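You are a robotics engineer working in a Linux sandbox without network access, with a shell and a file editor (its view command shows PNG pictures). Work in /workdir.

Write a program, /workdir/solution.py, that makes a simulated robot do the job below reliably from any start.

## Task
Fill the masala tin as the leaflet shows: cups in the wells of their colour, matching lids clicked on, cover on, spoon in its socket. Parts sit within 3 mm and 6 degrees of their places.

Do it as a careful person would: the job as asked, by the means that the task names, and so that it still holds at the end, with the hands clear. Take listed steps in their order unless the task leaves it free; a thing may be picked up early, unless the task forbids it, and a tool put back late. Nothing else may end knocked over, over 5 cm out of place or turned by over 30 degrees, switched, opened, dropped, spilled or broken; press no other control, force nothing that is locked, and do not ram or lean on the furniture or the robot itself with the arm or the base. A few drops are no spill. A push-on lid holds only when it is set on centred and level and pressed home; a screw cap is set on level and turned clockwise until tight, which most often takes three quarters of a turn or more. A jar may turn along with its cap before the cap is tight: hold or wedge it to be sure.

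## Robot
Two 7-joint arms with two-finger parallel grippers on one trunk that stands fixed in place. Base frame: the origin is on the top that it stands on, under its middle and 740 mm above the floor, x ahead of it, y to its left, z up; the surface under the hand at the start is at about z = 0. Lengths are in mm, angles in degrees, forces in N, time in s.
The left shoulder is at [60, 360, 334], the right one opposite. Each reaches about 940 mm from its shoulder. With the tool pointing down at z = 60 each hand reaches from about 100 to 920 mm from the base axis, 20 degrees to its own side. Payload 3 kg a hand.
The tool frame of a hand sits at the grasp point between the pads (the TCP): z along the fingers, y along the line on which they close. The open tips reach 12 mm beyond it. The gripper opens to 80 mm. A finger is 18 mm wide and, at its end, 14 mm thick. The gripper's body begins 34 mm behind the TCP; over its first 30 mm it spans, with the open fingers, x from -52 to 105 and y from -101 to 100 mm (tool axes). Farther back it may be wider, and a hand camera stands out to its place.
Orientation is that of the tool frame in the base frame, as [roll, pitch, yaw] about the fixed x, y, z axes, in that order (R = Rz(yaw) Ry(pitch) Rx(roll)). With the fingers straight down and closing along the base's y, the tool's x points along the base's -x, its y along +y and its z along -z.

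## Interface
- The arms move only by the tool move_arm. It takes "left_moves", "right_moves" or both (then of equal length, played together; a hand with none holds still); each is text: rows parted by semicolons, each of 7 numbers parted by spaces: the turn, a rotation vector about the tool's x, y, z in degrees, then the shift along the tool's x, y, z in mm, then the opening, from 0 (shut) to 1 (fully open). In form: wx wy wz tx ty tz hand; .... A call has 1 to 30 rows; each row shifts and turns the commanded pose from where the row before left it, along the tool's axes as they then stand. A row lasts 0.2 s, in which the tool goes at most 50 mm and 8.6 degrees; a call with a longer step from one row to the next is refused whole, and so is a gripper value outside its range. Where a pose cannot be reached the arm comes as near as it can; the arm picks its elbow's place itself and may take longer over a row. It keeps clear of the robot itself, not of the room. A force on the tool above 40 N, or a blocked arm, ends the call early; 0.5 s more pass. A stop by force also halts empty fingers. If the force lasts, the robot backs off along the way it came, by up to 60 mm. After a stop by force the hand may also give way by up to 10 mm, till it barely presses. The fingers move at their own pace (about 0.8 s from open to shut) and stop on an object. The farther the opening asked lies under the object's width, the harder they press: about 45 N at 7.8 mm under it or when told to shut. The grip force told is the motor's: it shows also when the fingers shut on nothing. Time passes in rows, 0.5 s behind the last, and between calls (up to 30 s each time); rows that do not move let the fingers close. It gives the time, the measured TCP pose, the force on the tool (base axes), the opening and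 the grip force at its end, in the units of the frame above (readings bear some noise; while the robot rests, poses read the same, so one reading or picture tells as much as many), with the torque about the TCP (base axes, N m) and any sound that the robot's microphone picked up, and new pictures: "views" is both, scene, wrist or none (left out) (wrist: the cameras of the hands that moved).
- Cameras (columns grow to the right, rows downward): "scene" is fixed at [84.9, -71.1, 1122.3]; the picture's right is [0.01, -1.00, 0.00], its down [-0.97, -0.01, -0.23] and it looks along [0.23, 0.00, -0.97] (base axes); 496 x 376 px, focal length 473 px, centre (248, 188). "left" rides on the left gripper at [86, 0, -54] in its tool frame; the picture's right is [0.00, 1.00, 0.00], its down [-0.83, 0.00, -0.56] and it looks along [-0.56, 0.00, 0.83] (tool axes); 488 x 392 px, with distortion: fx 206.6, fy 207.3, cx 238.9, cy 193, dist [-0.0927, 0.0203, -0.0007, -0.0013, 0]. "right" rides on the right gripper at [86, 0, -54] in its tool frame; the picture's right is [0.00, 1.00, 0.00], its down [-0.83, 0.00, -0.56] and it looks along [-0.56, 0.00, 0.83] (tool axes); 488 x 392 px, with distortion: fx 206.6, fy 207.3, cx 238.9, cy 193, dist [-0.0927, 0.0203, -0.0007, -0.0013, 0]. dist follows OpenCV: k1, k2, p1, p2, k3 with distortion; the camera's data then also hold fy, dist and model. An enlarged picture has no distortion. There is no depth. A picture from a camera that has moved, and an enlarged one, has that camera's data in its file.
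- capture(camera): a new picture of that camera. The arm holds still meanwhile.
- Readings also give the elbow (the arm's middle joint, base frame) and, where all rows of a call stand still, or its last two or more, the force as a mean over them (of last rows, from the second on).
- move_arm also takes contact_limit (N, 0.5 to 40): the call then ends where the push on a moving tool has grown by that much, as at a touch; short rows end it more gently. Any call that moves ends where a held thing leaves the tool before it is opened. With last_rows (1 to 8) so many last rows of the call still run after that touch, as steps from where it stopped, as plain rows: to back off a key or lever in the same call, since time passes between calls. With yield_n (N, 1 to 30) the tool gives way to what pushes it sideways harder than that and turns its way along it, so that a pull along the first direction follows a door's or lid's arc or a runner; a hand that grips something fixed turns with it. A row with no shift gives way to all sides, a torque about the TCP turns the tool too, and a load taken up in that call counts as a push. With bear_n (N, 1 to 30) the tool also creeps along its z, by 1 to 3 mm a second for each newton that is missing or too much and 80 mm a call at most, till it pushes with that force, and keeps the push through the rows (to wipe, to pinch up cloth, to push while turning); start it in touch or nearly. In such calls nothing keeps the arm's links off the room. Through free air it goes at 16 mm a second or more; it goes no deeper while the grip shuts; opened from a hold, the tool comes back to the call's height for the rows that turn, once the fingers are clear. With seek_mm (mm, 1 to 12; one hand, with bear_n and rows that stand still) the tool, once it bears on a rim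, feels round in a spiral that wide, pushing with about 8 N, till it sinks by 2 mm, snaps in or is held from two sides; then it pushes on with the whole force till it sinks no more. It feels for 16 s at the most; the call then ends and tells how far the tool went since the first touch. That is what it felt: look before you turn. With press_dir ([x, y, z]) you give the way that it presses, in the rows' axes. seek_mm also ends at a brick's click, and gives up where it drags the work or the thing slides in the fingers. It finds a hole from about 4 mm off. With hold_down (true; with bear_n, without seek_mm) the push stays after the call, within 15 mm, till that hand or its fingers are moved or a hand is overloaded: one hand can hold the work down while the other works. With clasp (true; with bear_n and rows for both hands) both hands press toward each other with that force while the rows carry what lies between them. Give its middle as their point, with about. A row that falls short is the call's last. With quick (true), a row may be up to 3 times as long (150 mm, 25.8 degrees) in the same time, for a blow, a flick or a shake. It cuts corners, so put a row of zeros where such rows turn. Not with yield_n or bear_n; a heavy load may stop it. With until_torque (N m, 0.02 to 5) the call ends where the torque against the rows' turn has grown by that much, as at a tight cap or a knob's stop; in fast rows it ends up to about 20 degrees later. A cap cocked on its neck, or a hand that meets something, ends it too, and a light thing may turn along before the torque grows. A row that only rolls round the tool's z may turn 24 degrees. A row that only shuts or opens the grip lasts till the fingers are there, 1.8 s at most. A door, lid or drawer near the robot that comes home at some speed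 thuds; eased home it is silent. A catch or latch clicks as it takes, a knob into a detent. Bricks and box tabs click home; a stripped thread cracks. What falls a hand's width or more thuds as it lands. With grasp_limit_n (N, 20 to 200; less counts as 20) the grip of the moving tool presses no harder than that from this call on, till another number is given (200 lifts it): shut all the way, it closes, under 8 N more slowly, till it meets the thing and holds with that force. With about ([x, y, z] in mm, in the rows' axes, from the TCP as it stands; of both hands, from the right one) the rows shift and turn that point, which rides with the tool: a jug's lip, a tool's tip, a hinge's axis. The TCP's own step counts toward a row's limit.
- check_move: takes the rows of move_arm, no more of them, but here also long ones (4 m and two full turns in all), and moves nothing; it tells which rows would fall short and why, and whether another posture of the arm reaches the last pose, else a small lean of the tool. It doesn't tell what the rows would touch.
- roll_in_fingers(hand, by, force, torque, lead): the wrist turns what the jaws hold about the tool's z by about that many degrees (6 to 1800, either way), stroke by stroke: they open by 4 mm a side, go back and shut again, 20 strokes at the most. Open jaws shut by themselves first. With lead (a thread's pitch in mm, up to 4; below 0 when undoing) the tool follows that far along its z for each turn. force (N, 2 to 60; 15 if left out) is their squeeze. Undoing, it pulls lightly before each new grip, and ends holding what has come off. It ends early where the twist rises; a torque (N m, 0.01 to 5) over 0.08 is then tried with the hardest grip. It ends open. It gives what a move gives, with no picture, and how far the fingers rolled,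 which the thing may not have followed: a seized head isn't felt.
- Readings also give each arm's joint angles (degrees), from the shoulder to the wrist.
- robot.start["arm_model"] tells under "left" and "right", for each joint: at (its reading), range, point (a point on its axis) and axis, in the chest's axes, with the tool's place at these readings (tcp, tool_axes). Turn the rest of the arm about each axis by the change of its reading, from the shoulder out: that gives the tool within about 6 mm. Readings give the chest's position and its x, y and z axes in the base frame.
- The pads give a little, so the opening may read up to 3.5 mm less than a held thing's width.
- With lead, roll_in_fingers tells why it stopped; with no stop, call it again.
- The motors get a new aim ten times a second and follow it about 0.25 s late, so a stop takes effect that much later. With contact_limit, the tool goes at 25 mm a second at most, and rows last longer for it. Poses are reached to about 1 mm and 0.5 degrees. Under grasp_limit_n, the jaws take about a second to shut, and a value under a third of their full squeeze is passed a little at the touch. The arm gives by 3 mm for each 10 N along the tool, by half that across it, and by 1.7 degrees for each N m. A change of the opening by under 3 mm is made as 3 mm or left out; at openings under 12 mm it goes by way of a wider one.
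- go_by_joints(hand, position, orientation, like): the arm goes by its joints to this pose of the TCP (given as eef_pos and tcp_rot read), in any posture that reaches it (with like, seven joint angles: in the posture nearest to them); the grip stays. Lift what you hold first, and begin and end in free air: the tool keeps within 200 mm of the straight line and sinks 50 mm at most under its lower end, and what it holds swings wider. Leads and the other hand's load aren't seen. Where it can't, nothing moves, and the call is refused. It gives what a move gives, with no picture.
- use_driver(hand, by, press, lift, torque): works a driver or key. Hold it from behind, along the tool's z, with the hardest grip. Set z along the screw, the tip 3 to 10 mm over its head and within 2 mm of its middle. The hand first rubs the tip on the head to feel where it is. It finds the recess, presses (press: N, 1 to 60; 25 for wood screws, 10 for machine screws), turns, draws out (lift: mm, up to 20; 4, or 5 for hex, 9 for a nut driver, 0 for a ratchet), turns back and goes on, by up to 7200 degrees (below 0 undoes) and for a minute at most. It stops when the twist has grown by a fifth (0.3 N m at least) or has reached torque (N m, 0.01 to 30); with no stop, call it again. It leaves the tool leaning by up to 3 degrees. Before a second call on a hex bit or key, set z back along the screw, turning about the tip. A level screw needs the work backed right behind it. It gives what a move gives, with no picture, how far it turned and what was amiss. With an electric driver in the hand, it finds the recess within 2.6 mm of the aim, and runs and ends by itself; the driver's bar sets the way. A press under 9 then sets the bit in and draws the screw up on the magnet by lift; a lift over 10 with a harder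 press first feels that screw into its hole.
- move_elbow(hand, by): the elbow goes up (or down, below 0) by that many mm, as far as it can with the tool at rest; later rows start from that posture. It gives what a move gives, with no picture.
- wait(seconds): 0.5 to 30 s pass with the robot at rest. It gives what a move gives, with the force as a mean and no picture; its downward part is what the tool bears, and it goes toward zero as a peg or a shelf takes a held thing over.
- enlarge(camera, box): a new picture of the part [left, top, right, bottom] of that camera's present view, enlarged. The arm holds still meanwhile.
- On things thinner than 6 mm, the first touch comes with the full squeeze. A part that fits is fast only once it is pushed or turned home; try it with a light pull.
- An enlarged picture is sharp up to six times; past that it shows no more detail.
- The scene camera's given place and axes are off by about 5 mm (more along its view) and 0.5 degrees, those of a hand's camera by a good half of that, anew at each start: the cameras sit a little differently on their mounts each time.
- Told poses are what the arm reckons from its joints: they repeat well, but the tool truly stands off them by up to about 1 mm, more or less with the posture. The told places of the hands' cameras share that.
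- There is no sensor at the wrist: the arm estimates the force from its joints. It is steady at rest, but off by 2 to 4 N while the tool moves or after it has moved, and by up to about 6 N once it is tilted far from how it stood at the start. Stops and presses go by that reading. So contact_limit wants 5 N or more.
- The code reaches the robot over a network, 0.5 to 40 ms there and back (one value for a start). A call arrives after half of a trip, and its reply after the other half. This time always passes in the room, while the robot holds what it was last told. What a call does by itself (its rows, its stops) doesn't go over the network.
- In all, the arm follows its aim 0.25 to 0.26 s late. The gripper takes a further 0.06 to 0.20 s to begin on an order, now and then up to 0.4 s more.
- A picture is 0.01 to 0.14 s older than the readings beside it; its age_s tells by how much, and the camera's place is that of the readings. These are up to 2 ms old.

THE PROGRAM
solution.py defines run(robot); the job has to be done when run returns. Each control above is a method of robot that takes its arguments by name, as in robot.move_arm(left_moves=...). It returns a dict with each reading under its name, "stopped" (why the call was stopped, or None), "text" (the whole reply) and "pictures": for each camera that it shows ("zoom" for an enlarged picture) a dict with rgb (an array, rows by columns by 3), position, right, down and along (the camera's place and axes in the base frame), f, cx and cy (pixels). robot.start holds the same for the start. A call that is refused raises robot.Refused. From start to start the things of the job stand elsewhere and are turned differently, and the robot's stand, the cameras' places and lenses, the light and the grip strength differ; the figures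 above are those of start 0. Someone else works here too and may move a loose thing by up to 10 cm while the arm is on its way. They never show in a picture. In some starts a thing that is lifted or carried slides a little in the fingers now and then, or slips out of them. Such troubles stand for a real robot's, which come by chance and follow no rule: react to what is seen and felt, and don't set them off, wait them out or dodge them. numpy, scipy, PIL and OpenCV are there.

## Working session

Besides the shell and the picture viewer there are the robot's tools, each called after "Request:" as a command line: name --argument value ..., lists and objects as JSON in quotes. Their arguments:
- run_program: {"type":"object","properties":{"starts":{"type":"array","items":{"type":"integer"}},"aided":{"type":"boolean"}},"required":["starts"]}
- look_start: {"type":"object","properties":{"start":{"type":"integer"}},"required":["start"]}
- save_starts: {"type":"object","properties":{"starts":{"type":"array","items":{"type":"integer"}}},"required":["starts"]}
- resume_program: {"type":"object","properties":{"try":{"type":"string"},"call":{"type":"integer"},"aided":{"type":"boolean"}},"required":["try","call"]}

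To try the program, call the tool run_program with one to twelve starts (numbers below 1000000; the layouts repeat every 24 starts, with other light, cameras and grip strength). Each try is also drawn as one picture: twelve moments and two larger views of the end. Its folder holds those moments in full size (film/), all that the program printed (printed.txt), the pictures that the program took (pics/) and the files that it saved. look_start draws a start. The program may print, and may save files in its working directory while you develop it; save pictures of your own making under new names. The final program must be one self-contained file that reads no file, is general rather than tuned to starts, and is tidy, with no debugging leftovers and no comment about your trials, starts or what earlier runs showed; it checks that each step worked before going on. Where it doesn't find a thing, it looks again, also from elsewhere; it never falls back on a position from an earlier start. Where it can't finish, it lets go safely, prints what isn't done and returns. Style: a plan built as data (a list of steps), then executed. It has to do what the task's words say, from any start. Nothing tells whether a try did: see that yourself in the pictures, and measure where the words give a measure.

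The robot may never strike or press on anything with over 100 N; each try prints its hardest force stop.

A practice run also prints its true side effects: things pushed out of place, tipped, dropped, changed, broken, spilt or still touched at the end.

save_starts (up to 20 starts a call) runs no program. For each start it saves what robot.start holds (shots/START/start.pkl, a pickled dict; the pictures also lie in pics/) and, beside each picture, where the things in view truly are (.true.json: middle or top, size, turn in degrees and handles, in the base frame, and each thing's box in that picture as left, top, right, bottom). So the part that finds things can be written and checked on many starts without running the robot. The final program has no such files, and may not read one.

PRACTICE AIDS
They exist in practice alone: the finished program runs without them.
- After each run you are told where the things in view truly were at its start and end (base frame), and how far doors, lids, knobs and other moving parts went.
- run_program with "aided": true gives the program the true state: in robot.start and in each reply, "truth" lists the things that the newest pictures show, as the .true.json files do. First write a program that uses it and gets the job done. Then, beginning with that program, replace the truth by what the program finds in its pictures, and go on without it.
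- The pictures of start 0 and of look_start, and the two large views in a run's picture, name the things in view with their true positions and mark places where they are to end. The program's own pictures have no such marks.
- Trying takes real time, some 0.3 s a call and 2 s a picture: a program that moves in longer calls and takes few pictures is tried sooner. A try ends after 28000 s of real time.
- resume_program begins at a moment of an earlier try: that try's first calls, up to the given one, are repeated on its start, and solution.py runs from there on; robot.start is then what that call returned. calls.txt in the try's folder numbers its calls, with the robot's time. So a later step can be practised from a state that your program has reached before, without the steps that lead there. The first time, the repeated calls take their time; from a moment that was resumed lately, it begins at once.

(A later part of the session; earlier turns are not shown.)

```bash
cd /workdir; ls; ls src dev runs; wc -l src/*.py; cat src/00_head.py src/10_kin.py src/20_bench.py
```

```text
dev
pics
runs
shots
solution.py
src
start0
v
dev:
aid.py
c1.py
c2.py
c3.py
c4.py
c5.py
c6.py
c7.py
d1.py
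d2.py
d3.py
d4.py
d5.py
d6.py
d7.py
d8.py
dbg.py
ds.py
e1.py
e2.py
e3.py
e4.py
e5.py
e6.py
e7.py
e8.py
ed.py
g1.pkl
g1.py
g2.py
g3.py
k1.py
lay.py
lg.sh
m2.py
m3.py
mk.sh
mont.py
mp.py
p1.py
p2.py
p3.py
p4.py
p5.py
p6.py
p7.py
t1.py
vb.py
vb2.py
vlib.py
x1.py
xlib.py

runs:
002_start1
004_start19
004_start21
005_start20
006_start13
007_start13
008_start13
009_start16
010_start18
011_start0
012_start18
013_start18
013_start22
014_start18
014_start20
014_start22
014_start5
015_start20
015_start5
016_start20
016_start5
017_start20
017_start7
018_start20
018_start7
019_start5
019_start7

src:
00_head.py
10_kin.py
20_bench.py
30_arm.py
40_plan.py
50_view.py
55_chart.py
60_eyes.py
70_job.py
  110 src/00_head.py
  219 src/10_kin.py
  152 src/20_bench.py
  142 src/30_arm.py
  255 src/40_plan.py
  264 src/50_view.py
   98 src/55_chart.py
  173 src/60_eyes.py
  299 src/70_job.py
 1712 total
"""Fill the masala tin as its leaflet shows: cups, lids, cover, spoon.

The job is the list PLAN at the end of this file.  Each step finds its part with
the hand cameras, plans a clear way for one arm, moves the part and then checks
the result; a step that failed is tried again from what the cameras show then.

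Lengths are in mm, angles in degrees.  A pose is (x, y, z, heading, pitch): the
heading is the way the hand's camera looks, and a positive pitch leans the hand
away from its camera's side, so that the camera rises.
"""
from contextlib import contextmanager
from copy import copy
from dataclasses import dataclass, replace
from itertools import product

import cv2
import numpy as np
from scipy.ndimage import maximum_filter
from scipy.optimize import linear_sum_assignment
from scipy.spatial.transform import Rotation

# ------------------------------------------------------------------ the parts

CUP_RADIUS, CUP_LIP, CUP_HEIGHT = 24.5, 23.2, 42.0
LID_RADIUS, LID_PLUG, LID_TOP, LID_KNOB, LID_HEIGHT = 25.2, 6.0, 10.0, 7.0, 24.0
LID_SEAT = 40.0                      # underside of a lid that is home on a cup in the tin
TIN_RADIUS, TIN_LEDGE = 114.0, 16.0
RIM_RADIUS, RIM_BORE, RIM_TOP = 108.0, 105.0, 30.0
WELL_RING, WELL_RADIUS, WELL_TOP, WELL_FLOOR, LABEL_RADIUS = 69.0, 25.5, 14.0, 4.0, 23.2
SOCKET_ARM, SOCKET_RADIUS, SOCKET_BORE, SOCKET_TOP, SOCKET_FLOOR = 132.0, 10.5, 6.75, 36.0, 4.0
COVER_RADIUS, COVER_WINDOW, COVER_TOP, COVER_KNOB, COVER_HEIGHT = 112.5, 95.5, 60.0, 15.0, 86.0
HANDLE_END, BOWL_MIDDLE, BOWL_END = -40.0, 49.5, 65.0           # along the spoon, from the middle of its handle
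HANDLE_RADIUS, BOWL_LENGTH, BOWL_WIDTH, BOWL_RIM = 6.0, 31.0, 23.0, 5.5
TAPER = (HANDLE_END, 2.0, 35.0), (HANDLE_RADIUS, HANDLE_RADIUS, 4.3)
LEAFLET_LEAN, LEAFLET_HEIGHT = 0.58, 270.0      # it recedes by LEAN for each mm of height
LEAFLET_WIDTH = 420.0
TABLE_BESIDE, WALL_BESIDE, WALL_BEHIND = 560.0, 920.0, 270.0      # safe room from the middle of the leaflet's foot

# Tones (see View) of each spice's paint seen from above, of that paint on a cup's wall, and of the spice itself.
PAINTS = {
    "masala": ((0.42, 0.66, 0.86), (0.09, 0.27, 0.44), (0.10, -0.24, -0.69)),          # white
    "fennel": ((-0.45, 0.23, 0.02), (-0.85, -0.30, -0.62), (-0.11, 0.14, -0.09)),      # green
    "chilli": ((0.30, -0.45, -0.30), (-0.21, -0.90, -0.92), (0.05, -0.69, -0.74)),     # red
    "turmeric": ((0.52, 0.63, -0.17), (0.04, 0.06, -0.88), (0.40, 0.36, -0.90)),       # yellow
    "coriander": ((-0.45, 0.05, 0.75), (-0.94, -0.54, 0.07), (-0.04, 0.02, -0.16)),    # blue
    "cumin": ((-0.66, -0.45, -0.25), (-0.97, -0.92, -0.82), (-0.41, -0.35, -0.45)),    # black
    "mustard": ((-0.13, -0.18, 0.59), (-0.56, -0.71, -0.01), (-0.79, -0.78, -0.65)),   # purple
}
WOOD = (0.15, 0.08, -0.03)

SIDES = ("left", "right")
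FULL_OPENING, LOOSE = 80.0, 9.0      # the fingers let go by opening LOOSE wider than a thing


class Trouble(Exception):
    """A step went otherwise than planned; it may be tried again."""


class Refusal(Trouble):
    """The robot refused a call, and nothing moved."""


def unit(angle):
    """Level unit vector(s) at this bearing."""
    angle = np.radians(angle)
    return np.stack([np.cos(angle), np.sin(angle)], -1)


def bearing(vector):
    return np.degrees(np.arctan2(vector[..., 1], vector[..., 0]))


def wrap(angle):
    return (np.asarray(angle) + 180.0) % 360.0 - 180.0


def length(vector):
    return np.linalg.norm(vector, axis=-1)


def at_height(xy, z):
    xy = np.asarray(xy, float)
    return np.concatenate([xy, np.broadcast_to(z, xy.shape[:-1])[..., None]], -1)


def ring(radius, z, count):
    """Points round a level circle about the origin."""
    return at_height(radius * unit(np.arange(count) * 360.0 / count), z)


WELLS = np.vstack([(0, 0), WELL_RING * unit(np.arange(30, 360, 60))])      # in the tin's axes, with its socket along x


def raised(pose, height):
    return pose + np.multiply.outer(height, [0, 0, 1, 0, 0])


def tool_axes(pose):
    """Rotation matrices (the tool's axes as columns) of poses."""
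    heading, pitch = np.radians(pose[..., 3]), np.radians(pose[..., 4])
    ch, sh, cp, sp = np.cos(heading), np.sin(heading), np.cos(pitch), np.sin(pitch)
    return np.stack([np.stack([-ch * cp, -sh * cp, sp], -1),
                     np.stack([-sh, ch, 0 * ch], -1),
                     np.stack([-ch * sp, -sh * sp, -cp], -1)], -1)


def pose_of(position, axes):
    return np.r_[position, bearing(axes[:2, 1]) - 90, np.degrees(np.arctan2(axes[2, 0], -axes[2, 2]))]


# ------------------------------------------------------ arm model and clearance

BODY_MARGIN, THING_MARGIN, JOINT_MARGIN = 22.0, 2.0, 3.0
AMPLE = 25.0                         # more slack than this is no better

# Spheres (x, y, z, radius) that wrap the gripper's body and camera, in tool axes.
PALM = np.array([(0, y, -52, 19) for y in np.linspace(-85, 85, 9)]
                + [(0, y, -78, 25) for y in np.linspace(-77, 77, 5)]
                + [(0, y, -117, 24) for y in (-72, 78)]
                + [(-37, 0, -60, 22), (52, 0, -73, 11), (88, 0, -55, 21)], float)
# The post between the arms: its foot and bracket, then its leaning pole.
POST_FOOT = np.array([(*xy, z, 22) for xy in 34 * unit(np.arange(0, 360, 30)) for z in (5, 28)] + [(0, 0, 60, 32)]
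                     + [(x, y, 99, 15) for x in range(-90, 51, 20) for y in (-13, 13)], float)
POST_POLE = np.array([(-8 - 0.2 * z, 0, z, 24) for z in range(60, 900, 35)], float)
# Styles of posture, as joint angles for a hand straight ahead: elbow up or swivelled, then elbow out or wrist turned in.
PLAIN_STYLES = [(-swivel, 10, swivel, 125, 0, 45, 0) for swivel in (0, -35, 35)]
ODD_STYLES = [np.array(style) * (side, 1, side, 1, side, 1, side) for side in (1, -1)
              for style in ((-60, 75, 65, 160, -80, 100, 60), (-50, 60, 50, 110, -80, 40, 0), (-20, 20, 0, 155, 135, -8, -135))]


def hand_spheres(opening):
    fingers = [(x, side * (opening / 2 + y), z, radius) for side in (-1, 1)
               for x, y, z, radius in ((-3, 7, 5, 7), (3, 7, 5, 7), (0, 9, -7, 10), (0, 15, -24, 13))]
    return np.vstack([PALM, fingers])


def sphere_gap(these, those):
    """Least gap between two sets of spheres, for each case of the batch."""
    a, b = these[..., :3], those[..., :3]
    squared = (a * a).sum(-1)[..., :, None] + (b * b).sum(-1)[..., None, :] - 2 * a @ np.swapaxes(b, -1, -2)
    return (np.sqrt(np.maximum(squared, 0)) - these[..., :, None, 3] - those[..., None, :, 3]).min((-1, -2))


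@dataclass
class Leaflet:
    """The standing leaflet, by the middle of its foot edge, that edge's bearing and half its width."""
    foot: np.ndarray
    along: float
    half: float

    def gap(self, spheres):
        offset = spheres[..., :2] - self.foot
        z = spheres[..., 2]
        before = (LEAFLET_LEAN * z - offset @ unit(self.along - 90)) / np.hypot(1, LEAFLET_LEAN)
        beside = np.abs(offset @ unit(self.along)) - self.half
        apart = np.stack([before, beside, z - LEAFLET_HEIGHT], -1)
        return length(np.maximum(apart, 0)) + np.minimum(apart.max(-1), 0) - spheres[..., 3]


@dataclass
class Room:
    """What a moving arm has to keep clear of."""
    robot: np.ndarray                # spheres of the other arm and the pole
    columns: np.ndarray              # upright tubes on the table: x, y, bore, radius, top
    leaflet: Leaflet
    margin: float = BODY_MARGIN      # to keep from the robot itself

    def gap(self, spheres):
        """Least gap from the spheres to the things in the room, for each case of the batch."""
        offset = spheres[..., :2] - self.leaflet.foot
        walls = np.minimum(WALL_BEHIND - offset[..., 0], WALL_BESIDE - np.abs(offset[..., 1])) - spheres[..., 3]
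        gaps = [walls.min(-1), self.leaflet.gap(spheres).min(-1), sphere_gap(spheres, POST_FOOT)]
        if len(self.columns):
            x, y, bore, radius, top = self.columns.T
            away = np.hypot(spheres[..., 0, None] - x, spheres[..., 1, None] - y)
            beside = np.maximum(np.maximum(away - radius, bore - away), 0)
            above = np.maximum(spheres[..., 2, None] - top, 0)
            gaps.append((np.hypot(beside, above) - spheres[..., 3, None]).min((-1, -2)))
        return np.min(gaps, 0)


class Chain:
    """One arm's kinematics and shape, for batches of joint angles."""

    def __init__(self, model, chest):
        self.at, self.limits = np.array(model["at"]), np.array(model["range"])
        self.points = np.array(model["point"]) + chest
        self.axes = np.array(model["axis"])
        self.axes /= length(self.axes)[:, None]
        self.cross = np.cross(np.eye(3), self.axes[:, None])
        self.tool = np.eye(4)
        self.tool[:3, :3] = Rotation.from_matrix(np.array(model["tool_axes"]).T).as_matrix()
        self.tool[:3, 3] = np.array(model["tcp"]) + chest
        self.base = self.points[0, :2]
        self.sense = np.sign(self.axes[0, 2])

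        shoulder, _, upper, elbow, wrist, _, flange = self.points
        up = -self.tool[:3, 2]
        fore = self.axes[4] * np.sign(self.axes[4] @ (elbow - wrist))
        parts = {
            "base": [(-1, at_height(self.base, z), r) for z, r in ((30, 82), (85, 81), (140, 75), (200, 70), (260, 72))]
                    + [(-1, at_height(self.base + (x, y), 5), 52) for x in (-105, -50) for y in (-45, 45)]
                    + [(0, shoulder + s * self.axes[1], 68) for s in (-58, 0, 58)],
            "upper": [(2, shoulder + t * (upper - shoulder), 62) for t in (0.3, 0.55, 0.8)],
            "elbow": [(3, elbow + s * self.axes[3], 64) for s in (-50, 50)] + [(4, wrist + d * fore, 60) for d in (310, 240)],
            "wrist": [(4, wrist + d * fore + s * self.axes[5], r) for d, s, r in ((160, 60, 42), (80, 75, 38), (0, 70, 50))]
                     + [(5, wrist, 55)] + [(5, flange + d * up, 46) for d in (160, 100, 40)],
        }
        flat = [(name, *sphere) for name, spheres in parts.items() for sphere in spheres]
        self.part = np.array([name for name, *_ in flat])
        self.link = np.array([link for _, link, _, _ in flat])
        self.centres = np.array([np.r_[centre, 1] for _, _, centre, _ in flat])
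        self.radii = np.array([radius for *_, radius in flat], float)

    def links(self, joints):
        """Each link's displacement from the model's posture, then the fixed base's."""
        angle = np.radians(joints - self.at)[..., None, None]
        turn = np.eye(3) + np.sin(angle) * self.cross + (1 - np.cos(angle)) * (self.cross @ self.cross)
        moves = np.tile(np.eye(4), (len(joints), 8, 1, 1))
        moves[:, :7, :3, :3] = turn
        moves[:, :7, :3, 3] = self.points - (turn @ self.points[..., None])[..., 0]
        for i in range(1, 7):
            moves[:, i] = moves[:, i - 1] @ moves[:, i]
        return moves

    def forward(self, joints):
        return self.links(joints)[:, 6] @ self.tool

    def solve(self, joints, poses, rounds):
        """Least joint motion toward the poses; also tells where they were reached."""
        wanted = tool_axes(poses)
        for i in range(rounds + 1):
            moves = self.links(joints)[:, :7]
            tool = moves[:, 6] @ self.tool
            shift = (poses[:, :3] - tool[:, :3, 3]) / 300
            turn = np.cross(tool[:, :3, :3], wanted, axis=1).sum(-1) / 2
            error = np.hstack([shift, turn])
            if i == rounds or np.abs(error).max() < 1e-3:
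                break
            axes = (moves[..., :3, :3] @ self.axes[..., None])[..., 0]
            points = (moves[..., :3, :3] @ self.points[..., None])[..., 0] + moves[..., :3, 3]
            rates = np.concatenate([np.cross(axes, tool[:, None, :3, 3] - points) / 300, axes], -1)
            weights = np.linalg.solve(np.swapaxes(rates, 1, 2) @ rates + 1e-3 * np.eye(6), error[..., None])
            step = np.degrees(rates @ weights)[..., 0]
            step *= np.minimum(1, 25 / (np.abs(step).max(1, keepdims=True) + 1e-9))
            joints = np.clip(joints + step, *self.limits.T)
        facing = (tool[:, :3, :3] * wanted).sum((1, 2)) > 2
        return joints, facing & (length(error) < 0.012)

    def postures(self, poses, styles):
        """Postures in these styles that reach the poses, and which pose each is for."""
        which = np.repeat(np.arange(len(poses)), len(styles))
        swing, middle = bearing(poses[which, :2] - self.base), self.limits[6].mean()
        seeds = np.tile(np.array(styles, float), (len(poses), 1))
        seeds[:, 0] += self.sense * swing
        seeds[:, 6] = wrap(seeds[:, 6] + self.sense * (swing - poses[which, 3]) - middle) + middle
        joints, reached = self.solve(np.clip(seeds, *self.limits.T), poses[which], 25)
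        return joints[reached], which[reached]

    def spheres(self, joints, opening, load=None):
        """Spheres of the arm's links, and of the hand with what it holds."""
        moves = self.links(joints)
        arm = (moves[:, self.link] @ self.centres[..., None])[..., 0]
        arm[..., 3] = self.radii
        local = hand_spheres(opening)
        local = np.broadcast_to(local, (len(joints), *local.shape))
        if load is not None:
            local = np.concatenate([local, np.broadcast_to(load, (len(joints), *load.shape[-2:]))], 1)
        tool = moves[:, 6] @ self.tool
        centres = local[..., :3] @ np.swapaxes(tool[:, :3, :3], 1, 2) + tool[:, None, :3, 3]
        return arm, np.concatenate([centres, local[..., 3:]], -1)

    def slack(self, joints, room, opening, load=None):
        """How much room these postures leave, in mm or the like; below zero they won't do."""
        arm, hand = self.spheres(joints, opening, load)
        own, bare = arm[:, np.isin(self.part, ("base", "upper"))], hand[:, :len(hand_spheres(opening))]
        outer = np.concatenate([arm[:, self.part == "wrist"], bare], 1)
        limbs = arm[:, self.part != "base"]
        palm = hand[:, :len(PALM)]
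        body = np.minimum(sphere_gap(outer, own), sphere_gap(np.concatenate([limbs, bare], 1), room.robot))
        body = np.minimum(body, sphere_gap(palm, arm[:, self.part == "elbow"]))
        things = np.minimum(room.gap(hand), room.gap(limbs) - 15)
        things = np.minimum(things, (palm[..., 2] - palm[..., 3]).min(1))
        things = np.minimum(things, (limbs[..., 2] - limbs[..., 3]).min(1) - 15)
        if load is not None:
            held = hand[:, bare.shape[1]:]
            things = np.minimum(things, np.minimum(sphere_gap(held, own), sphere_gap(held, room.robot)) + 8)
        ends = np.minimum(joints - self.limits[:, 0], self.limits[:, 1] - joints).min(1)
        ends = np.minimum(ends, joints[:, 3] - 35)
        return np.min([body - room.margin, 2.5 * (things - THING_MARGIN), 2.5 * (ends - JOINT_MARGIN)], 0).clip(None, AMPLE)

    def sweep(self, joints, ways, room, opening, load=None):
        """Follow a batch of ways (rows of poses) from these postures: the last postures and the least slack."""
        joints = np.array(np.broadcast_to(joints, (len(ways), 7)))
        least = np.full(len(ways), AMPLE)
        if load is not None:
            load = np.broadcast_to(load, (len(ways), *load.shape[-2:]))
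        for leg in range(1, ways.shape[1]):
            start, change = ways[:, leg - 1], ways[:, leg] - ways[:, leg - 1]
            steps = int(max(length(change[:, :3]).max() / 30, length(change[:, 3:]).max() / 12)) + 1
            for share in np.arange(1, steps + 1) / steps:
                live = np.flatnonzero(least > -AMPLE)
                if len(live):
                    joints[live], reached = self.solve(joints[live], (start + share * change)[live], 4)
                    slack = self.slack(joints[live], room, opening, None if load is None else load[live])
                    least[live] = np.minimum(least[live], np.where(reached, slack, -np.inf))
        return joints, least

    def swing(self, starts, ends, room, opening):
        """Least slack of moves by the joints; the tool has to stay near the straight line and not sink."""
        starts, ends = np.broadcast_arrays(np.atleast_2d(starts), np.atleast_2d(ends))
        shares = np.linspace(0, 1, int(np.abs(ends - starts).max() / 7) + 3)
        first, last = self.forward(starts)[:, :3, 3], self.forward(ends)[:, :3, 3]
        line = last - first
        least = np.full(len(starts), AMPLE)
        for share in shares[1:]:
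            live = np.flatnonzero(least > -AMPLE)
            if not len(live):
                break
            joints = (starts + share * (ends - starts))[live]
            tool = self.forward(joints)[:, :3, 3]
            offset = tool - first[live]
            along = np.clip((offset * line[live]).sum(1) / (length(line[live]) ** 2 + 1e-9), 0, 1)
            stray = length(offset - along[:, None] * line[live])
            sunk = np.minimum(first, last)[live, 2] - tool[:, 2]
            least[live] = np.min([least[live], self.slack(joints, room, opening), 170 - stray, 40 - sunk], 0)
        return least


# ------------------------------------------------------------ what lies where

@dataclass(frozen=True)
class Kind:
    """How a kind of thing stands in the way, and how it is handled."""
    columns: tuple                   # upright tubes: distance along its heading, bore, radius, top
    grip: tuple = ()                 # where the TCP takes it, in its own axes
    width: float = 0.0               # what the fingers read on it
    opening: float = 0.0             # the opening that goes round it
    heights: tuple = ()              # heights to carry it at, the lowest first
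    entry: float = 0.0               # how far it sinks into its seat
    zoom: float = 2.0                # how much a close look at it is enlarged


KINDS = {
    "tin": Kind(((0, RIM_BORE, TIN_RADIUS, RIM_TOP), (0, 0, RIM_BORE, WELL_TOP), (SOCKET_ARM, 0, SOCKET_RADIUS, SOCKET_TOP))),
    "cup": Kind(((0, 0, CUP_RADIUS, CUP_HEIGHT),), (0, 0, 32), 49.1, 64, (58, 78, 104), 10, 3),
    "lid": Kind(((0, 0, LID_RADIUS, LID_TOP), (0, 0, LID_KNOB, LID_HEIGHT)), (0, 0, 24), 13.2, 36, (76, 104), 7, 3),
    "cover": Kind(((0, 0, COVER_RADIUS, COVER_TOP), (0, 0, COVER_KNOB, COVER_HEIGHT)), (0, 0, 77), 28.8, 56, (78, 110), 15, 1.5),
    "spoon": Kind(tuple((a, 0, 8, 6) for a in range(-35, 35, 13)) + ((50, 0, 16, 8),), (0, 0, 8), 11.5, 46, (70, 100, 140), 32),
}


def thing_axes(place):
    """A thing's place is given like a pose, with its z axis up at no pitch."""
    return tool_axes(place) * (-1, 1, -1)


@dataclass(eq=False)
class Thing:
    kind: str
    spice: str = ""
    place: np.ndarray = None         # middle of its underside (the spoon's: of its handle); None if not known
    home: bool = False               # it sits where it belongs, and moves with the tin
    lost: bool = True                # it has to be looked for before its place can be trusted

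    @property
    def name(self):
        return f"{self.spice} {self.kind}".strip()

    @property
    def middle(self):
        return self.place[:3] + thing_axes(self.place) @ KINDS[self.kind].grip

    def columns(self):
        x, y, z, heading, pitch = self.place
        if pitch < -45:
            return [(x, y, 0, BOWL_WIDTH / 2, z + BOWL_END)]
        return [(*((x, y) + along * unit(heading)), bore, radius, z + top)
                for along, bore, radius, top in KINDS[self.kind].columns]

    def tubes(self):
        """Its columns as far as they hide other things (x, y, bore, radius, bottom, top); the cover's top is glass."""
        return [(x, y, COVER_WINDOW if radius == COVER_RADIUS else bore, radius, self.place[2], top)
                for x, y, bore, radius, top in self.columns()]

    def spheres(self):
        """Spheres round its outline, in its own axes."""
        if self.kind == "spoon":
            return np.array([(along, 0, 0, radius) for along, _, radius, _ in KINDS["spoon"].columns], float)
        _, _, radius, top = KINDS[self.kind].columns[0]
        centres = np.vstack([ring(radius - 6, z, 8 + int(radius / 4)) for z in {6, max(6, top - 6)}])
        return np.column_stack([centres, np.full(len(centres), 7.0)])


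@dataclass
class Hold:
    """Where the hand is on a thing: the TCP in the thing's axes, and the hand's turn and lean against it."""
    offset: np.ndarray
    turn: float = 0.0
    lean: float = 0.0

    @classmethod
    def between(cls, place, pose):
        return cls((pose[:3] - place[:3]) @ thing_axes(place), *(pose[3:] - place[3:]))

    def hand(self, places):
        """The hand's poses that bring the thing to these places."""
        return np.concatenate([places[..., :3] + thing_axes(places) @ self.offset,
                               places[..., 3:] + (self.turn, self.lean)], -1)

    def place(self, pose):
        """The thing's place with the hand at this pose."""
        place = pose - (0, 0, 0, self.turn, self.lean)
        place[:3] -= thing_axes(place) @ self.offset
        return place

    def load(self, thing):
        """The thing's spheres in tool axes."""
        spheres = thing.spheres()
        spheres[:, :3] = (spheres[:, :3] - self.offset) @ tool_axes(np.array([0, 0, 0, self.turn, self.lean]))
        return spheres


def turned(place, headings):
    """The place at each of these headings."""
    places = np.tile(np.asarray(place, float), (len(headings), 1))
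    places[:, 3] = headings
    return places


class Bench:
    """All that is known of the table."""

    def __init__(self):
        things = [Thing(kind) for kind in ("tin", "cover", "spoon")]
        things += [Thing(kind, spice) for kind in ("cup", "lid") for spice in PAINTS]
        self.things = {thing.name: thing for thing in things}
        self.tin = self.things["tin"]
        self.wells = {}              # the middle of each spice's well, in the tin's axes
        self.leaflet = Leaflet(np.array([570.0, 0.0]), 90.0, 2000.0)    # until it is seen: all across the far side

    def known(self, *without):
        return [thing for thing in self.things.values() if thing.place is not None and thing not in without]

    def lost(self):
        return [thing for thing in self.things.values() if thing.lost]

    def columns(self, *without):
        return np.array([column for thing in self.known(*without) for column in thing.columns()]).reshape(-1, 5)

    def tubes(self, *without):
        return [tube for thing in self.known(*without) for tube in thing.tubes()]

    def home(self, thing):
        """The place where the thing belongs."""
        centre, heading = self.tin.place[:2], self.tin.place[3]
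        if thing.kind == "spoon":
            return np.r_[centre + SOCKET_ARM * unit(heading), SOCKET_FLOOR - HANDLE_END, heading, -90]
        if thing.spice:
            centre = centre + thing_axes(self.tin.place)[:2, :2] @ self.wells[thing.spice]
        return np.r_[centre, {"cup": WELL_FLOOR, "lid": LID_SEAT, "cover": TIN_LEDGE}[thing.kind], heading, 0]

    def without(self, thing):
        bench = copy(self)
        bench.things = {name: other for name, other in self.things.items() if other is not thing}
        return bench

    def finished(self):
        """A bench on which only the spoon is still to be put away."""
        bench = Bench()
        bench.leaflet, bench.things["cover"].home = self.leaflet, True
        bench.set_tin(self.tin.place)
        return bench

    def set_tin(self, place):
        self.tin.place = place * (1, 1, 0, 1, 0)
        for thing in self.things.values():
            if thing.home:
                thing.place = self.home(thing)
```

```bash
cd /workdir; cat src/30_arm.py src/40_plan.py
```

```text
# -------------------------------------------------------------------- one arm

ROW_SHIFT, ROW_TURN, MOST_ROWS = 45.0, 7.5, 30
GIVE = 0.4                           # mm that the arm gives for each N


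class Arm:
    """An arm's readings, the pose that it was last told, and its moves."""

    def __init__(self, robot, side):
        self.robot, self.side = robot, side
        self.chain = Chain(robot.start["arm_model"][side], np.array(robot.start["chest position"]))
        self.mount = np.zeros(3)     # how its camera truly sits against its told place
        self.opening = FULL_OPENING
        self.held = self.hold = self.held_width = None
        self.snapped = False
        self.way_out = None          # while the hand is down among the things: where it goes back to
        self.pose = np.zeros(5)
        self.read(robot.start)
        self.take_stock()

    def read(self, reply):
        self.joints = np.array(reply[f"{self.side}_joint angles"])
        self.width = reply[f"{self.side}_gripper_width"]
        self.force = np.array(reply[f"{self.side}_contact_force"])
        self.axes = Rotation.from_euler("xyz", reply[f"{self.side}_tcp_rot"], degrees=True).as_matrix()
        self.measured = self.unwound(pose_of(reply[f"{self.side}_eef_pos"], self.axes))

    def take_stock(self):
        """After a stop the next rows begin where the arm stands."""
        self.pose, self.told_axes = self.measured.copy(), self.axes

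    def call(self, control, **arguments):
        try:
            reply = getattr(self.robot, control)(**arguments)
        except self.robot.Refused as refusal:
            raise Refusal(f"the {self.side} arm refused: {refusal}") from refusal
        if f"{self.side}_eef_pos" in reply:
            self.read(reply)
        self.snapped |= "heard: snap" in reply["text"]
        return reply

    def unwound(self, poses):
        """The poses with whole turns added, so that the first has about the hand's heading."""
        return poses + (0, 0, 0, 360 * np.round((self.pose[3] - np.atleast_2d(poses)[0, 3]) / 360), 0)

    def rows(self, way, shift, turn):
        """Rows from the told pose through the poses of the way, with the pose after each."""
        poses = [self.pose]
        for goal in way:
            change = goal - poses[-1]
            count = int(max(length(change[:3]) / shift, np.abs(change[3:]).sum() / turn)) + 1
            poses += list(poses[-1] + np.outer(np.arange(1, count + 1) / count, change))
        poses = np.array(poses)
        axes = tool_axes(poses)
        axes[0] = self.told_axes
        turns = Rotation.from_matrix(np.swapaxes(axes[:-1], 1, 2) @ axes[1:]).as_rotvec(degrees=True)
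        shifts = np.einsum("ni,nij->nj", np.diff(poses[:, :3], axis=0), axes[:-1])
        rows = np.column_stack([turns, shifts, np.full(len(turns), self.opening / FULL_OPENING)])
        return [" ".join(f"{value:.3f}" for value in row) for row in rows], poses[1:]

    def in_reach(self, way):
        rows, _ = self.rows(way, 400, 60)
        return "every row is in reach" in self.call("check_move", **{f"{self.side}_moves": ";".join(rows)})["text"]

    def slide(self, *way, shift=ROW_SHIFT, touch=None):
        """Go straight through these poses. With touch (N) it ends at a contact, and tells whether it did."""
        rows, poses = self.rows(way, shift, ROW_TURN)
        options = {} if touch is None else {"contact_limit": touch}
        for first in range(0, len(rows), MOST_ROWS):
            start, self.pose = self.pose, poses[first:first + MOST_ROWS][-1]
            self.told_axes = tool_axes(self.pose)
            reply = self.call("move_arm", **{f"{self.side}_moves": ";".join(rows[first:first + MOST_ROWS])}, **options)
            held_up = reply["stopped"] or (length(self.measured - self.pose) > 5 and "out of reach")
            if "on the row's line" in reply["text"]:
                leg = self.pose - start
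                self.pose = start + leg * ((self.measured - start)[:3] @ leg[:3]) / (leg[:3] @ leg[:3])
            elif held_up:
                self.take_stock()
            self.check_grip()
            if reply["stopped"] and touch is not None:
                return True
            if held_up:
                raise Trouble(f"the {self.side} arm was held up: {held_up}")
        return False

    def withdraw(self):
        if self.way_out is not None:
            self.slide(self.way_out, shift=20)
            self.way_out = None

    def swing(self, joints):
        """Go to this posture by the joints; tells whether the robot would."""
        tool = self.chain.forward(joints[None])[0]
        try:
            reply = self.call("go_by_joints", hand=self.side, position=tool[:3, 3].tolist(), like=joints.tolist(),
                              orientation=Rotation.from_matrix(tool[:3, :3]).as_euler("xyz", degrees=True).tolist())
        except Refusal:
            return False
        self.take_stock()
        if reply["stopped"] or length(self.measured[:3] - tool[:3, 3]) > 6:
            raise Trouble(f"the {self.side} arm was held up: {reply['stopped'] or 'out of reach'}")
        return True

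    def fingers(self, opening):
        if opening != self.opening:
            self.opening = opening
            self.call("move_arm", **{f"{self.side}_moves": f"0 0 0 0 0 0 {opening / FULL_OPENING:.3f}"})

    def grip(self, thing, place, width):
        """Shut the fingers on the thing at this place; tells whether they met something of its width."""
        opening = self.opening
        self.fingers(0)
        if abs(self.width - width) > 3:
            self.fingers(opening)
            return False
        self.held, self.hold, self.held_width, self.way_out = thing, Hold.between(place, self.measured), self.width, None
        self.hold.offset[1] = 0
        return True

    @property
    def slipped(self):
        return self.held is not None and abs(self.width - self.held_width) > 5

    def check_grip(self):
        if self.slipped:
            raise Trouble(f"the {self.held.name} slipped")

    def press(self, force, seek=None):
        """Push straight down, feeling round for the seat if seek (mm) is given, and ease off."""
        moves, down = f"{self.side}_moves", -self.told_axes[2]
        rest = f"0 0 0 0 0 0 {self.opening / FULL_OPENING:.3f}"
        options = {moves: ";".join([rest] * 10)} if seek is None else {moves: f"{rest};{rest}", "seek_mm": seek}
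        self.call("move_arm", bear_n=force, press_dir=down.tolist(), **options)
        for _ in range(4):
            if self.force[2] > 6:
                x, y, z = -down * self.force[2] * GIVE
                self.call("move_arm", **{moves: f"0 0 0 {x:.2f} {y:.2f} {z:.2f} {self.opening / FULL_OPENING:.3f}"})
        self.take_stock()
        self.check_grip()


# ------------------------------------------------------------------- planning

HOVER = 76.0                         # a hand looks at a thing from this far before taking it
FREE_HEIGHT = 104.0                  # a TCP this high passes over all that stands on the table
PARK = np.array([340.0, 520.0, 430.0, 30.0, 0.0])
MIRROR = {"left": np.array([1, 1, 1, 1, 1]), "right": np.array([1, -1, 1, -1, 1])}
ALL_ROUND = np.arange(0, 360, 15)
LEANS = (0, 15, -15, 30, -30, 45, 55)
SKEWS = np.array([0, 20, -20, 40, -40])      # taken this far askew, the spoon turns into line as the fingers shut
MEETING = np.array([450.0, -20.0, 200.0, 90.0, -45.0])      # where the spoon is held out to the left hand
BY_THE_BOWL = Hold(np.array([BOWL_MIDDLE, 0, 0]), 0, 90)


def backed(poses, distance):
    """The poses drawn back along the fingers, and no lower than the free height."""
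    poses = poses - distance * np.concatenate([tool_axes(poses)[..., 2], np.zeros(poses.shape[:-1] + (2,))], -1)
    return raised(poses, np.maximum(FREE_HEIGHT - poses[..., 2], 0))


@dataclass
class Transfer:
    """One way to take a thing and bring it somewhere."""
    arm: Arm
    hold: Hold
    heading: float                   # the heading that the thing counts as having when it is taken
    posture: np.ndarray              # from which the hand looks at it and goes down to it
    way: np.ndarray                  # the hand's poses: lifted, on the way, over the goal, at the goal
    merit: float


class Planner:
    """Finds clear ways for one arm at a time, while the other is parked."""

    def __init__(self, arms, bench):
        self.arms, self.bench = arms, bench
        self.parked = {arm: arm.chain.postures((PARK * MIRROR[arm.side])[None], PLAIN_STYLES)[0][0] for arm in arms}
        stops = np.array([(x, y, 300, heading, 0) for x, y in ((380, -40), (400, 250), (400, 500), (290, 600))
                          for heading in range(0, 360, 60)], float)
        self.stops = {arm: arm.chain.postures(stops * MIRROR[arm.side], PLAIN_STYLES[:1])[0] for arm in arms}
        self.styles, self.margin = PLAIN_STYLES, BODY_MARGIN
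        self.failed = []             # arms and grasp poses that came to nothing

    def other(self, arm):
        return next(other for other in self.arms if other is not arm)

    def room(self, arm, *without, parked=True):
        other = self.other(arm)
        spheres = other.chain.spheres((self.parked[other] if parked else other.joints)[None], FULL_OPENING)
        columns = self.bench.columns(*without, arm.held, other.held)
        return Room(np.vstack([POST_POLE, spheres[0][0], spheres[1][0]]), columns, self.bench.leaflet, self.margin)

    def route(self, arm, goal):
        """Postures through which the empty hand gets to this one, by up to two stops; None if there are none."""
        room, chain, stops = self.room(arm, parked=False), arm.chain, self.stops[arm]
        needed = min(0, chain.slack(np.array([arm.joints, goal]), room, arm.opening).min() - 2)
        if chain.swing(arm.joints, goal, room, arm.opening)[0] > needed:
            return [goal]
        firsts = np.flatnonzero(chain.swing(arm.joints, stops, room, arm.opening) > needed)
        lasts = np.flatnonzero(chain.swing(goal, stops, room, arm.opening) > needed)
        pairs = sorted(product(firsts, lasts), key=lambda pair: np.abs(
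            np.diff([arm.joints, *stops[list(pair)], goal], axis=0)).max(1).sum() + 60 * (pair[0] != pair[1]))
        for first, last in pairs[:40]:
            if first == last or chain.swing(stops[first], stops[last], room, arm.opening)[0] > 0:
                return [stops[i] for i in dict.fromkeys((first, last))] + [goal]
        return None

    def beeline(self, arm, goal):
        """Poses through which the empty hand slides to about this posture."""
        tool = arm.chain.forward(goal[None])[0]
        end = arm.unwound(pose_of(tool[:3, 3], tool[:3, :3]))
        ends = [end + (0, 0, 0, turn, 0) for turn in (0, -360, 360)]
        ways = np.array([[arm.pose, np.maximum((arm.pose + end) / 2, (x, -1e4, z, -1e4, -90)), end]
                         for end in ends for x, z in ((0, 0), (300, 200), (400, 300))])
        joints, slack = arm.chain.sweep(arm.joints, ways, self.room(arm, parked=False), arm.opening)
        if slack.max() < -5:
            raise Trouble(f"no clear way for the {arm.side} arm")
        return ways[np.where(slack < -5, -np.inf, slack - np.abs(joints - goal).max(1) / 5).argmax(), 1:]

    def is_clear(self, arm, way, thing, opening):
        """The hand can slide through these poses, by what is known now."""
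        room = replace(self.room(arm, thing), margin=0)
        return arm.chain.sweep(arm.joints, np.array([[arm.pose, *way]]), room, opening)[1][0] > -5

    def outlook(self, arm, poses, parked=True):
        """The best clear posture at one of these poses, or None."""
        joints, which = arm.chain.postures(poses, PLAIN_STYLES)
        if not len(joints):
            return None
        slack = arm.chain.slack(joints, self.room(arm, parked=parked), FULL_OPENING)
        merit = np.where(slack > 0, np.minimum(slack, 12) - 0.5 * which - np.abs(joints[:, 2]) / 30, -np.inf)
        return joints[merit.argmax()] if slack.max() > 0 else None

    def grasps(self, arm, thing, hold, headings):
        """Clear ways down to the thing, the best first: headings, postures over it and at it, slack."""
        poses = hold.hand(turned(thing.place, headings))
        fresh = [not any(arm is tried and length((pose - bad)[:3]) < 20 and abs(wrap(pose[3] - bad[3])) < 25
                         and abs(pose[4] - bad[4]) < 5 for tried, bad in self.failed) for pose in poses]
        poses, headings = poses[fresh], np.asarray(headings)[fresh]
        above, which = arm.chain.postures(backed(poses, HOVER), self.styles) if len(poses) else ([], [])
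        if not len(which):
            return []
        room, opening = self.room(arm, thing), KINDS[thing.kind].opening
        at, slack = arm.chain.sweep(above, np.stack([backed(poses, HOVER), poses], 1)[which], room, opening)
        slack = np.minimum(slack, arm.chain.slack(above, room, opening))
        best = {which[i]: i for i in np.argsort(slack - np.abs(above[:, 2]) / 20) if slack[i] > 0}
        ease = np.abs(above[:, 6] - arm.chain.limits[6].mean()) / 25
        return [(headings[which[i]], above[i], at[i], slack[i]) for i in sorted(best.values(), key=lambda i: ease[i] - slack[i])]

    def carry(self, arm, thing, hold, joints, starts, goals):
        """For hands that hold the thing at the starts: the best way of each to one of the goals, and its merit."""
        kind, chain = KINDS[thing.kind], arm.chain
        room, load = self.room(arm, thing), hold.load(thing)
        ends = hold.hand(goals)
        postures, which = chain.postures(ends, self.styles)
        good = np.unique(which[chain.slack(postures, room, kind.width + LOOSE) > 0]) if len(which) else []
        ways, merits = np.zeros((len(starts), 4, 5)), np.full(len(starts), -np.inf)
        if not len(good):
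            return ways, merits
        # Each end at the heading that keeps the wrist within its turn, and for each start the least turns only.
        ends, goals = ends[good], goals[good]
        swing = bearing(ends[:, :2] - chain.base) - bearing(starts[:, None, :2] - chain.base)
        roll = (joints[:, 6, None] - chain.limits[6].mean()) * chain.sense
        turn = roll + wrap(swing) - wrap(roll + swing - (ends[:, 3] - starts[:, 3, None]))
        order = np.argsort(np.abs(turn), axis=1)
        order = order[:, np.unique(np.linspace(0, len(ends) - 1, 8).astype(int))]
        start, end = np.repeat(np.arange(len(starts)), order.shape[1]), order.ravel()
        last = ends[end]
        last[:, 3] = starts[start, 3] + turn[start, end]
        bottoms = np.array([hold.place(pose)[2] for pose in starts])
        for rank, (height, bend) in enumerate(product(kind.heights, (None, 0.0, 0.6))):
            lifted = raised(starts[start], np.maximum(height - bottoms[start], 0))
            over = raised(last, np.maximum(height - goals[end, 2], 0))
            between = (lifted + over) / 2
            if bend is not None:
                between = lifted + bend * (over - lifted)
                between[:, 0] = np.maximum(between[:, 0], 370)
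            way = np.stack([starts[start], lifted, between, over, last], 1)
            moved, rising = chain.sweep(joints[start], way[:, :2], room, kind.width)
            moved, passing = chain.sweep(moved, way[:, 1:4], room, kind.width, load)
            live = np.flatnonzero(np.minimum(rising, passing) > 0)
            if len(live):
                slack = chain.sweep(moved[live], way[live, 3:], room, kind.width + LOOSE)[1]
                slack = np.min([slack, rising[live], passing[live]], 0)
                for i, merit in zip(live, np.where(slack > 0, slack - np.abs(turn[start, end][live]) / 40 - rank, -np.inf)):
                    if merit > merits[start[i]]:
                        ways[start[i]], merits[start[i]] = way[i, 1:], merit
            if merits.max() > 8 - rank:
                break
        return ways, merits

    def transfer(self, thing, holds, goals, arms=None):
        """The best way to bring the thing to one of the goals, or None; earlier holds are preferred."""
        headings = thing.place[3] + SKEWS if thing.kind == "spoon" else ALL_ROUND
        nearest = sorted(arms or self.arms, key=lambda arm: length(thing.place[:2] - arm.chain.base))
        options = []
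        for (rank, hold), arm in product(enumerate(holds), nearest):
            grasps = self.grasps(arm, thing, hold, headings)[:8]
            if grasps:
                heading, above, at, slack = map(np.array, zip(*grasps))
                ways, merits = self.carry(arm, thing, hold, at, hold.hand(turned(thing.place, heading)), goals)
                merits += 2 * np.minimum(slack, 15) - np.arange(len(slack)) / 2 - 3 * rank
                merits -= np.abs(heading - thing.place[3]) / 4 * (thing.kind == "spoon")
                options += [Transfer(arm, hold, heading[i], above[i], ways[i], merits[i])
                            for i in np.flatnonzero(np.isfinite(merits))]
            if any(option.merit > 33 - 3 * rank for option in options):
                break
        return max(options, key=lambda option: option.merit, default=None)

    def homeward(self, thing):
        """The best way to bring the thing straight to where it belongs (the spoon: to the other hand), or None."""
        home, holds = self.bench.home(thing), [Hold(np.array(KINDS[thing.kind].grip, float))]
        if thing.kind != "spoon":
            return self.transfer(thing, holds, turned(home, home[3] + ALL_ROUND))
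        options = []
        for taker in self.arms:
            meeting = MEETING * MIRROR[taker.side]
            transfer = self.transfer(thing, holds, meeting[None], [self.other(taker)])
            if transfer:
                pose = BY_THE_BOWL.hand(meeting)
                merit = self.carry(taker, thing, BY_THE_BOWL, self.outlook(taker, pose[None])[None], pose[None], home[None])[1][0]
                options += [replace(transfer, merit=min(transfer.merit, 30 + merit))] if np.isfinite(merit) else []
        return max(options, key=lambda option: option.merit, default=None)

    def onward(self, arm, goals):
        """A way on which the hand brings what it holds to one of these places."""
        ways, merits = self.carry(arm, arm.held, arm.hold, arm.joints[None], arm.pose[None], goals)
        if not np.isfinite(merits[0]):
            raise Trouble(f"no way on with the {arm.held.name}")
        return ways[0]

    def resting_places(self, thing, serves=lambda place: True):
        """Places that serve, at a few free spots on the table near the thing, some within each arm's reach."""
        leaflet, others = self.bench.leaflet, self.bench.columns(thing)
        grid = np.array(list(product(range(200, 620, 30), range(-540, 541, 30)))) + (0, leaflet.foot[1])
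        headings, free = ALL_ROUND[::3], np.inf
        for along, _, radius, _ in KINDS[thing.kind].columns:
            points = grid[:, None] + along * unit(headings)
            gaps = [(length(points[..., None, :] - others[:, :2]) - others[:, 3]).min(-1),
                    leaflet.gap(at_height(at_height(points, 0), 0)) - 30, TABLE_BESIDE - np.abs(points[..., 1] - leaflet.foot[1])]
            free = np.minimum(free, np.min(gaps, 0) - radius)
        reach = np.array([length(grid - arm.chain.base) for arm in self.arms])
        order = np.argsort(length(grid - thing.place[:2]) - 4 * np.minimum(free.max(1), 65))
        found, tried = [], []
        for handy in (reach < 660) & (reach.min(0) > 330) & (free.max(1) > 24):
            enough, most = len(found) + 2, len(tried) + 9
            for i in order[handy[order]]:
                if len(found) < enough and len(tried) < most and all(length(grid[i] - other) > 70 for other in tried):
                    tried.append(grid[i])
                    places = turned(np.r_[grid[i], HANDLE_RADIUS * (thing.kind == "spoon"), 0, 0], headings[free[i] > 24])
                    places = list(filter(serves, places)) if thing.kind == "spoon" else list(places) * serves(places[0])
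                    found += [places] if places else []
        return np.array(sum(found, [])).reshape(-1, 5)

    @contextmanager
    def supposing(self, **changes):
        """Plan with another bench, other styles or another margin for a while."""
        were = {name: getattr(self, name) for name in changes}
        vars(self).update(changes)
        try:
            yield
        finally:
            vars(self).update(were)

    def is_handy(self, thing):
        """It can be brought straight home from where it is, when its turn comes."""
        with self.supposing(bench=self.bench.finished() if thing.kind == "spoon" else self.bench):
            transfer = self.homeward(thing)
        return bool(transfer and (thing.kind != "spoon" or transfer.merit > 35))

    def aside(self, thing):
        """The best way to bring a thing that is awkward to take to a place where it is not, or None."""
        with self.supposing(bench=self.bench.without(thing)):
            goals = self.resting_places(thing, lambda place: self.is_handy(replace(thing, place=place)))
        grip = np.array(KINDS[thing.kind].grip, float)
        if thing.kind == "spoon":
            holds = [Hold(grip + (0, 0, abs(lean) / 30), turn, lean) for lean in (0, 15, 30) for turn in (0, 180)]
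        else:
            holds = [Hold(grip + (np.clip(lean / 5, -6, 6), 0, abs(lean) / 20), 0, lean) for lean in LEANS]
        for styles, margin in ((PLAIN_STYLES, BODY_MARGIN), (PLAIN_STYLES + ODD_STYLES, BODY_MARGIN - 10)):
            with self.supposing(styles=styles, margin=margin):
                transfer = self.transfer(thing, holds, goals) if len(goals) else None
            if transfer:
                return transfer
        return None

    def put_away(self, arm):
        """A way on which the hand brings what it holds to a free spot on the table."""
        thing = arm.held
        thing.place = arm.hold.place(arm.measured)
        goals = self.resting_places(thing)
        if arm.hold.lean > 60:                      # a spoon that is held by its bowl goes down handle first
            goals += (0, 0, 19, 0, -30)
        return self.onward(arm, goals)
```

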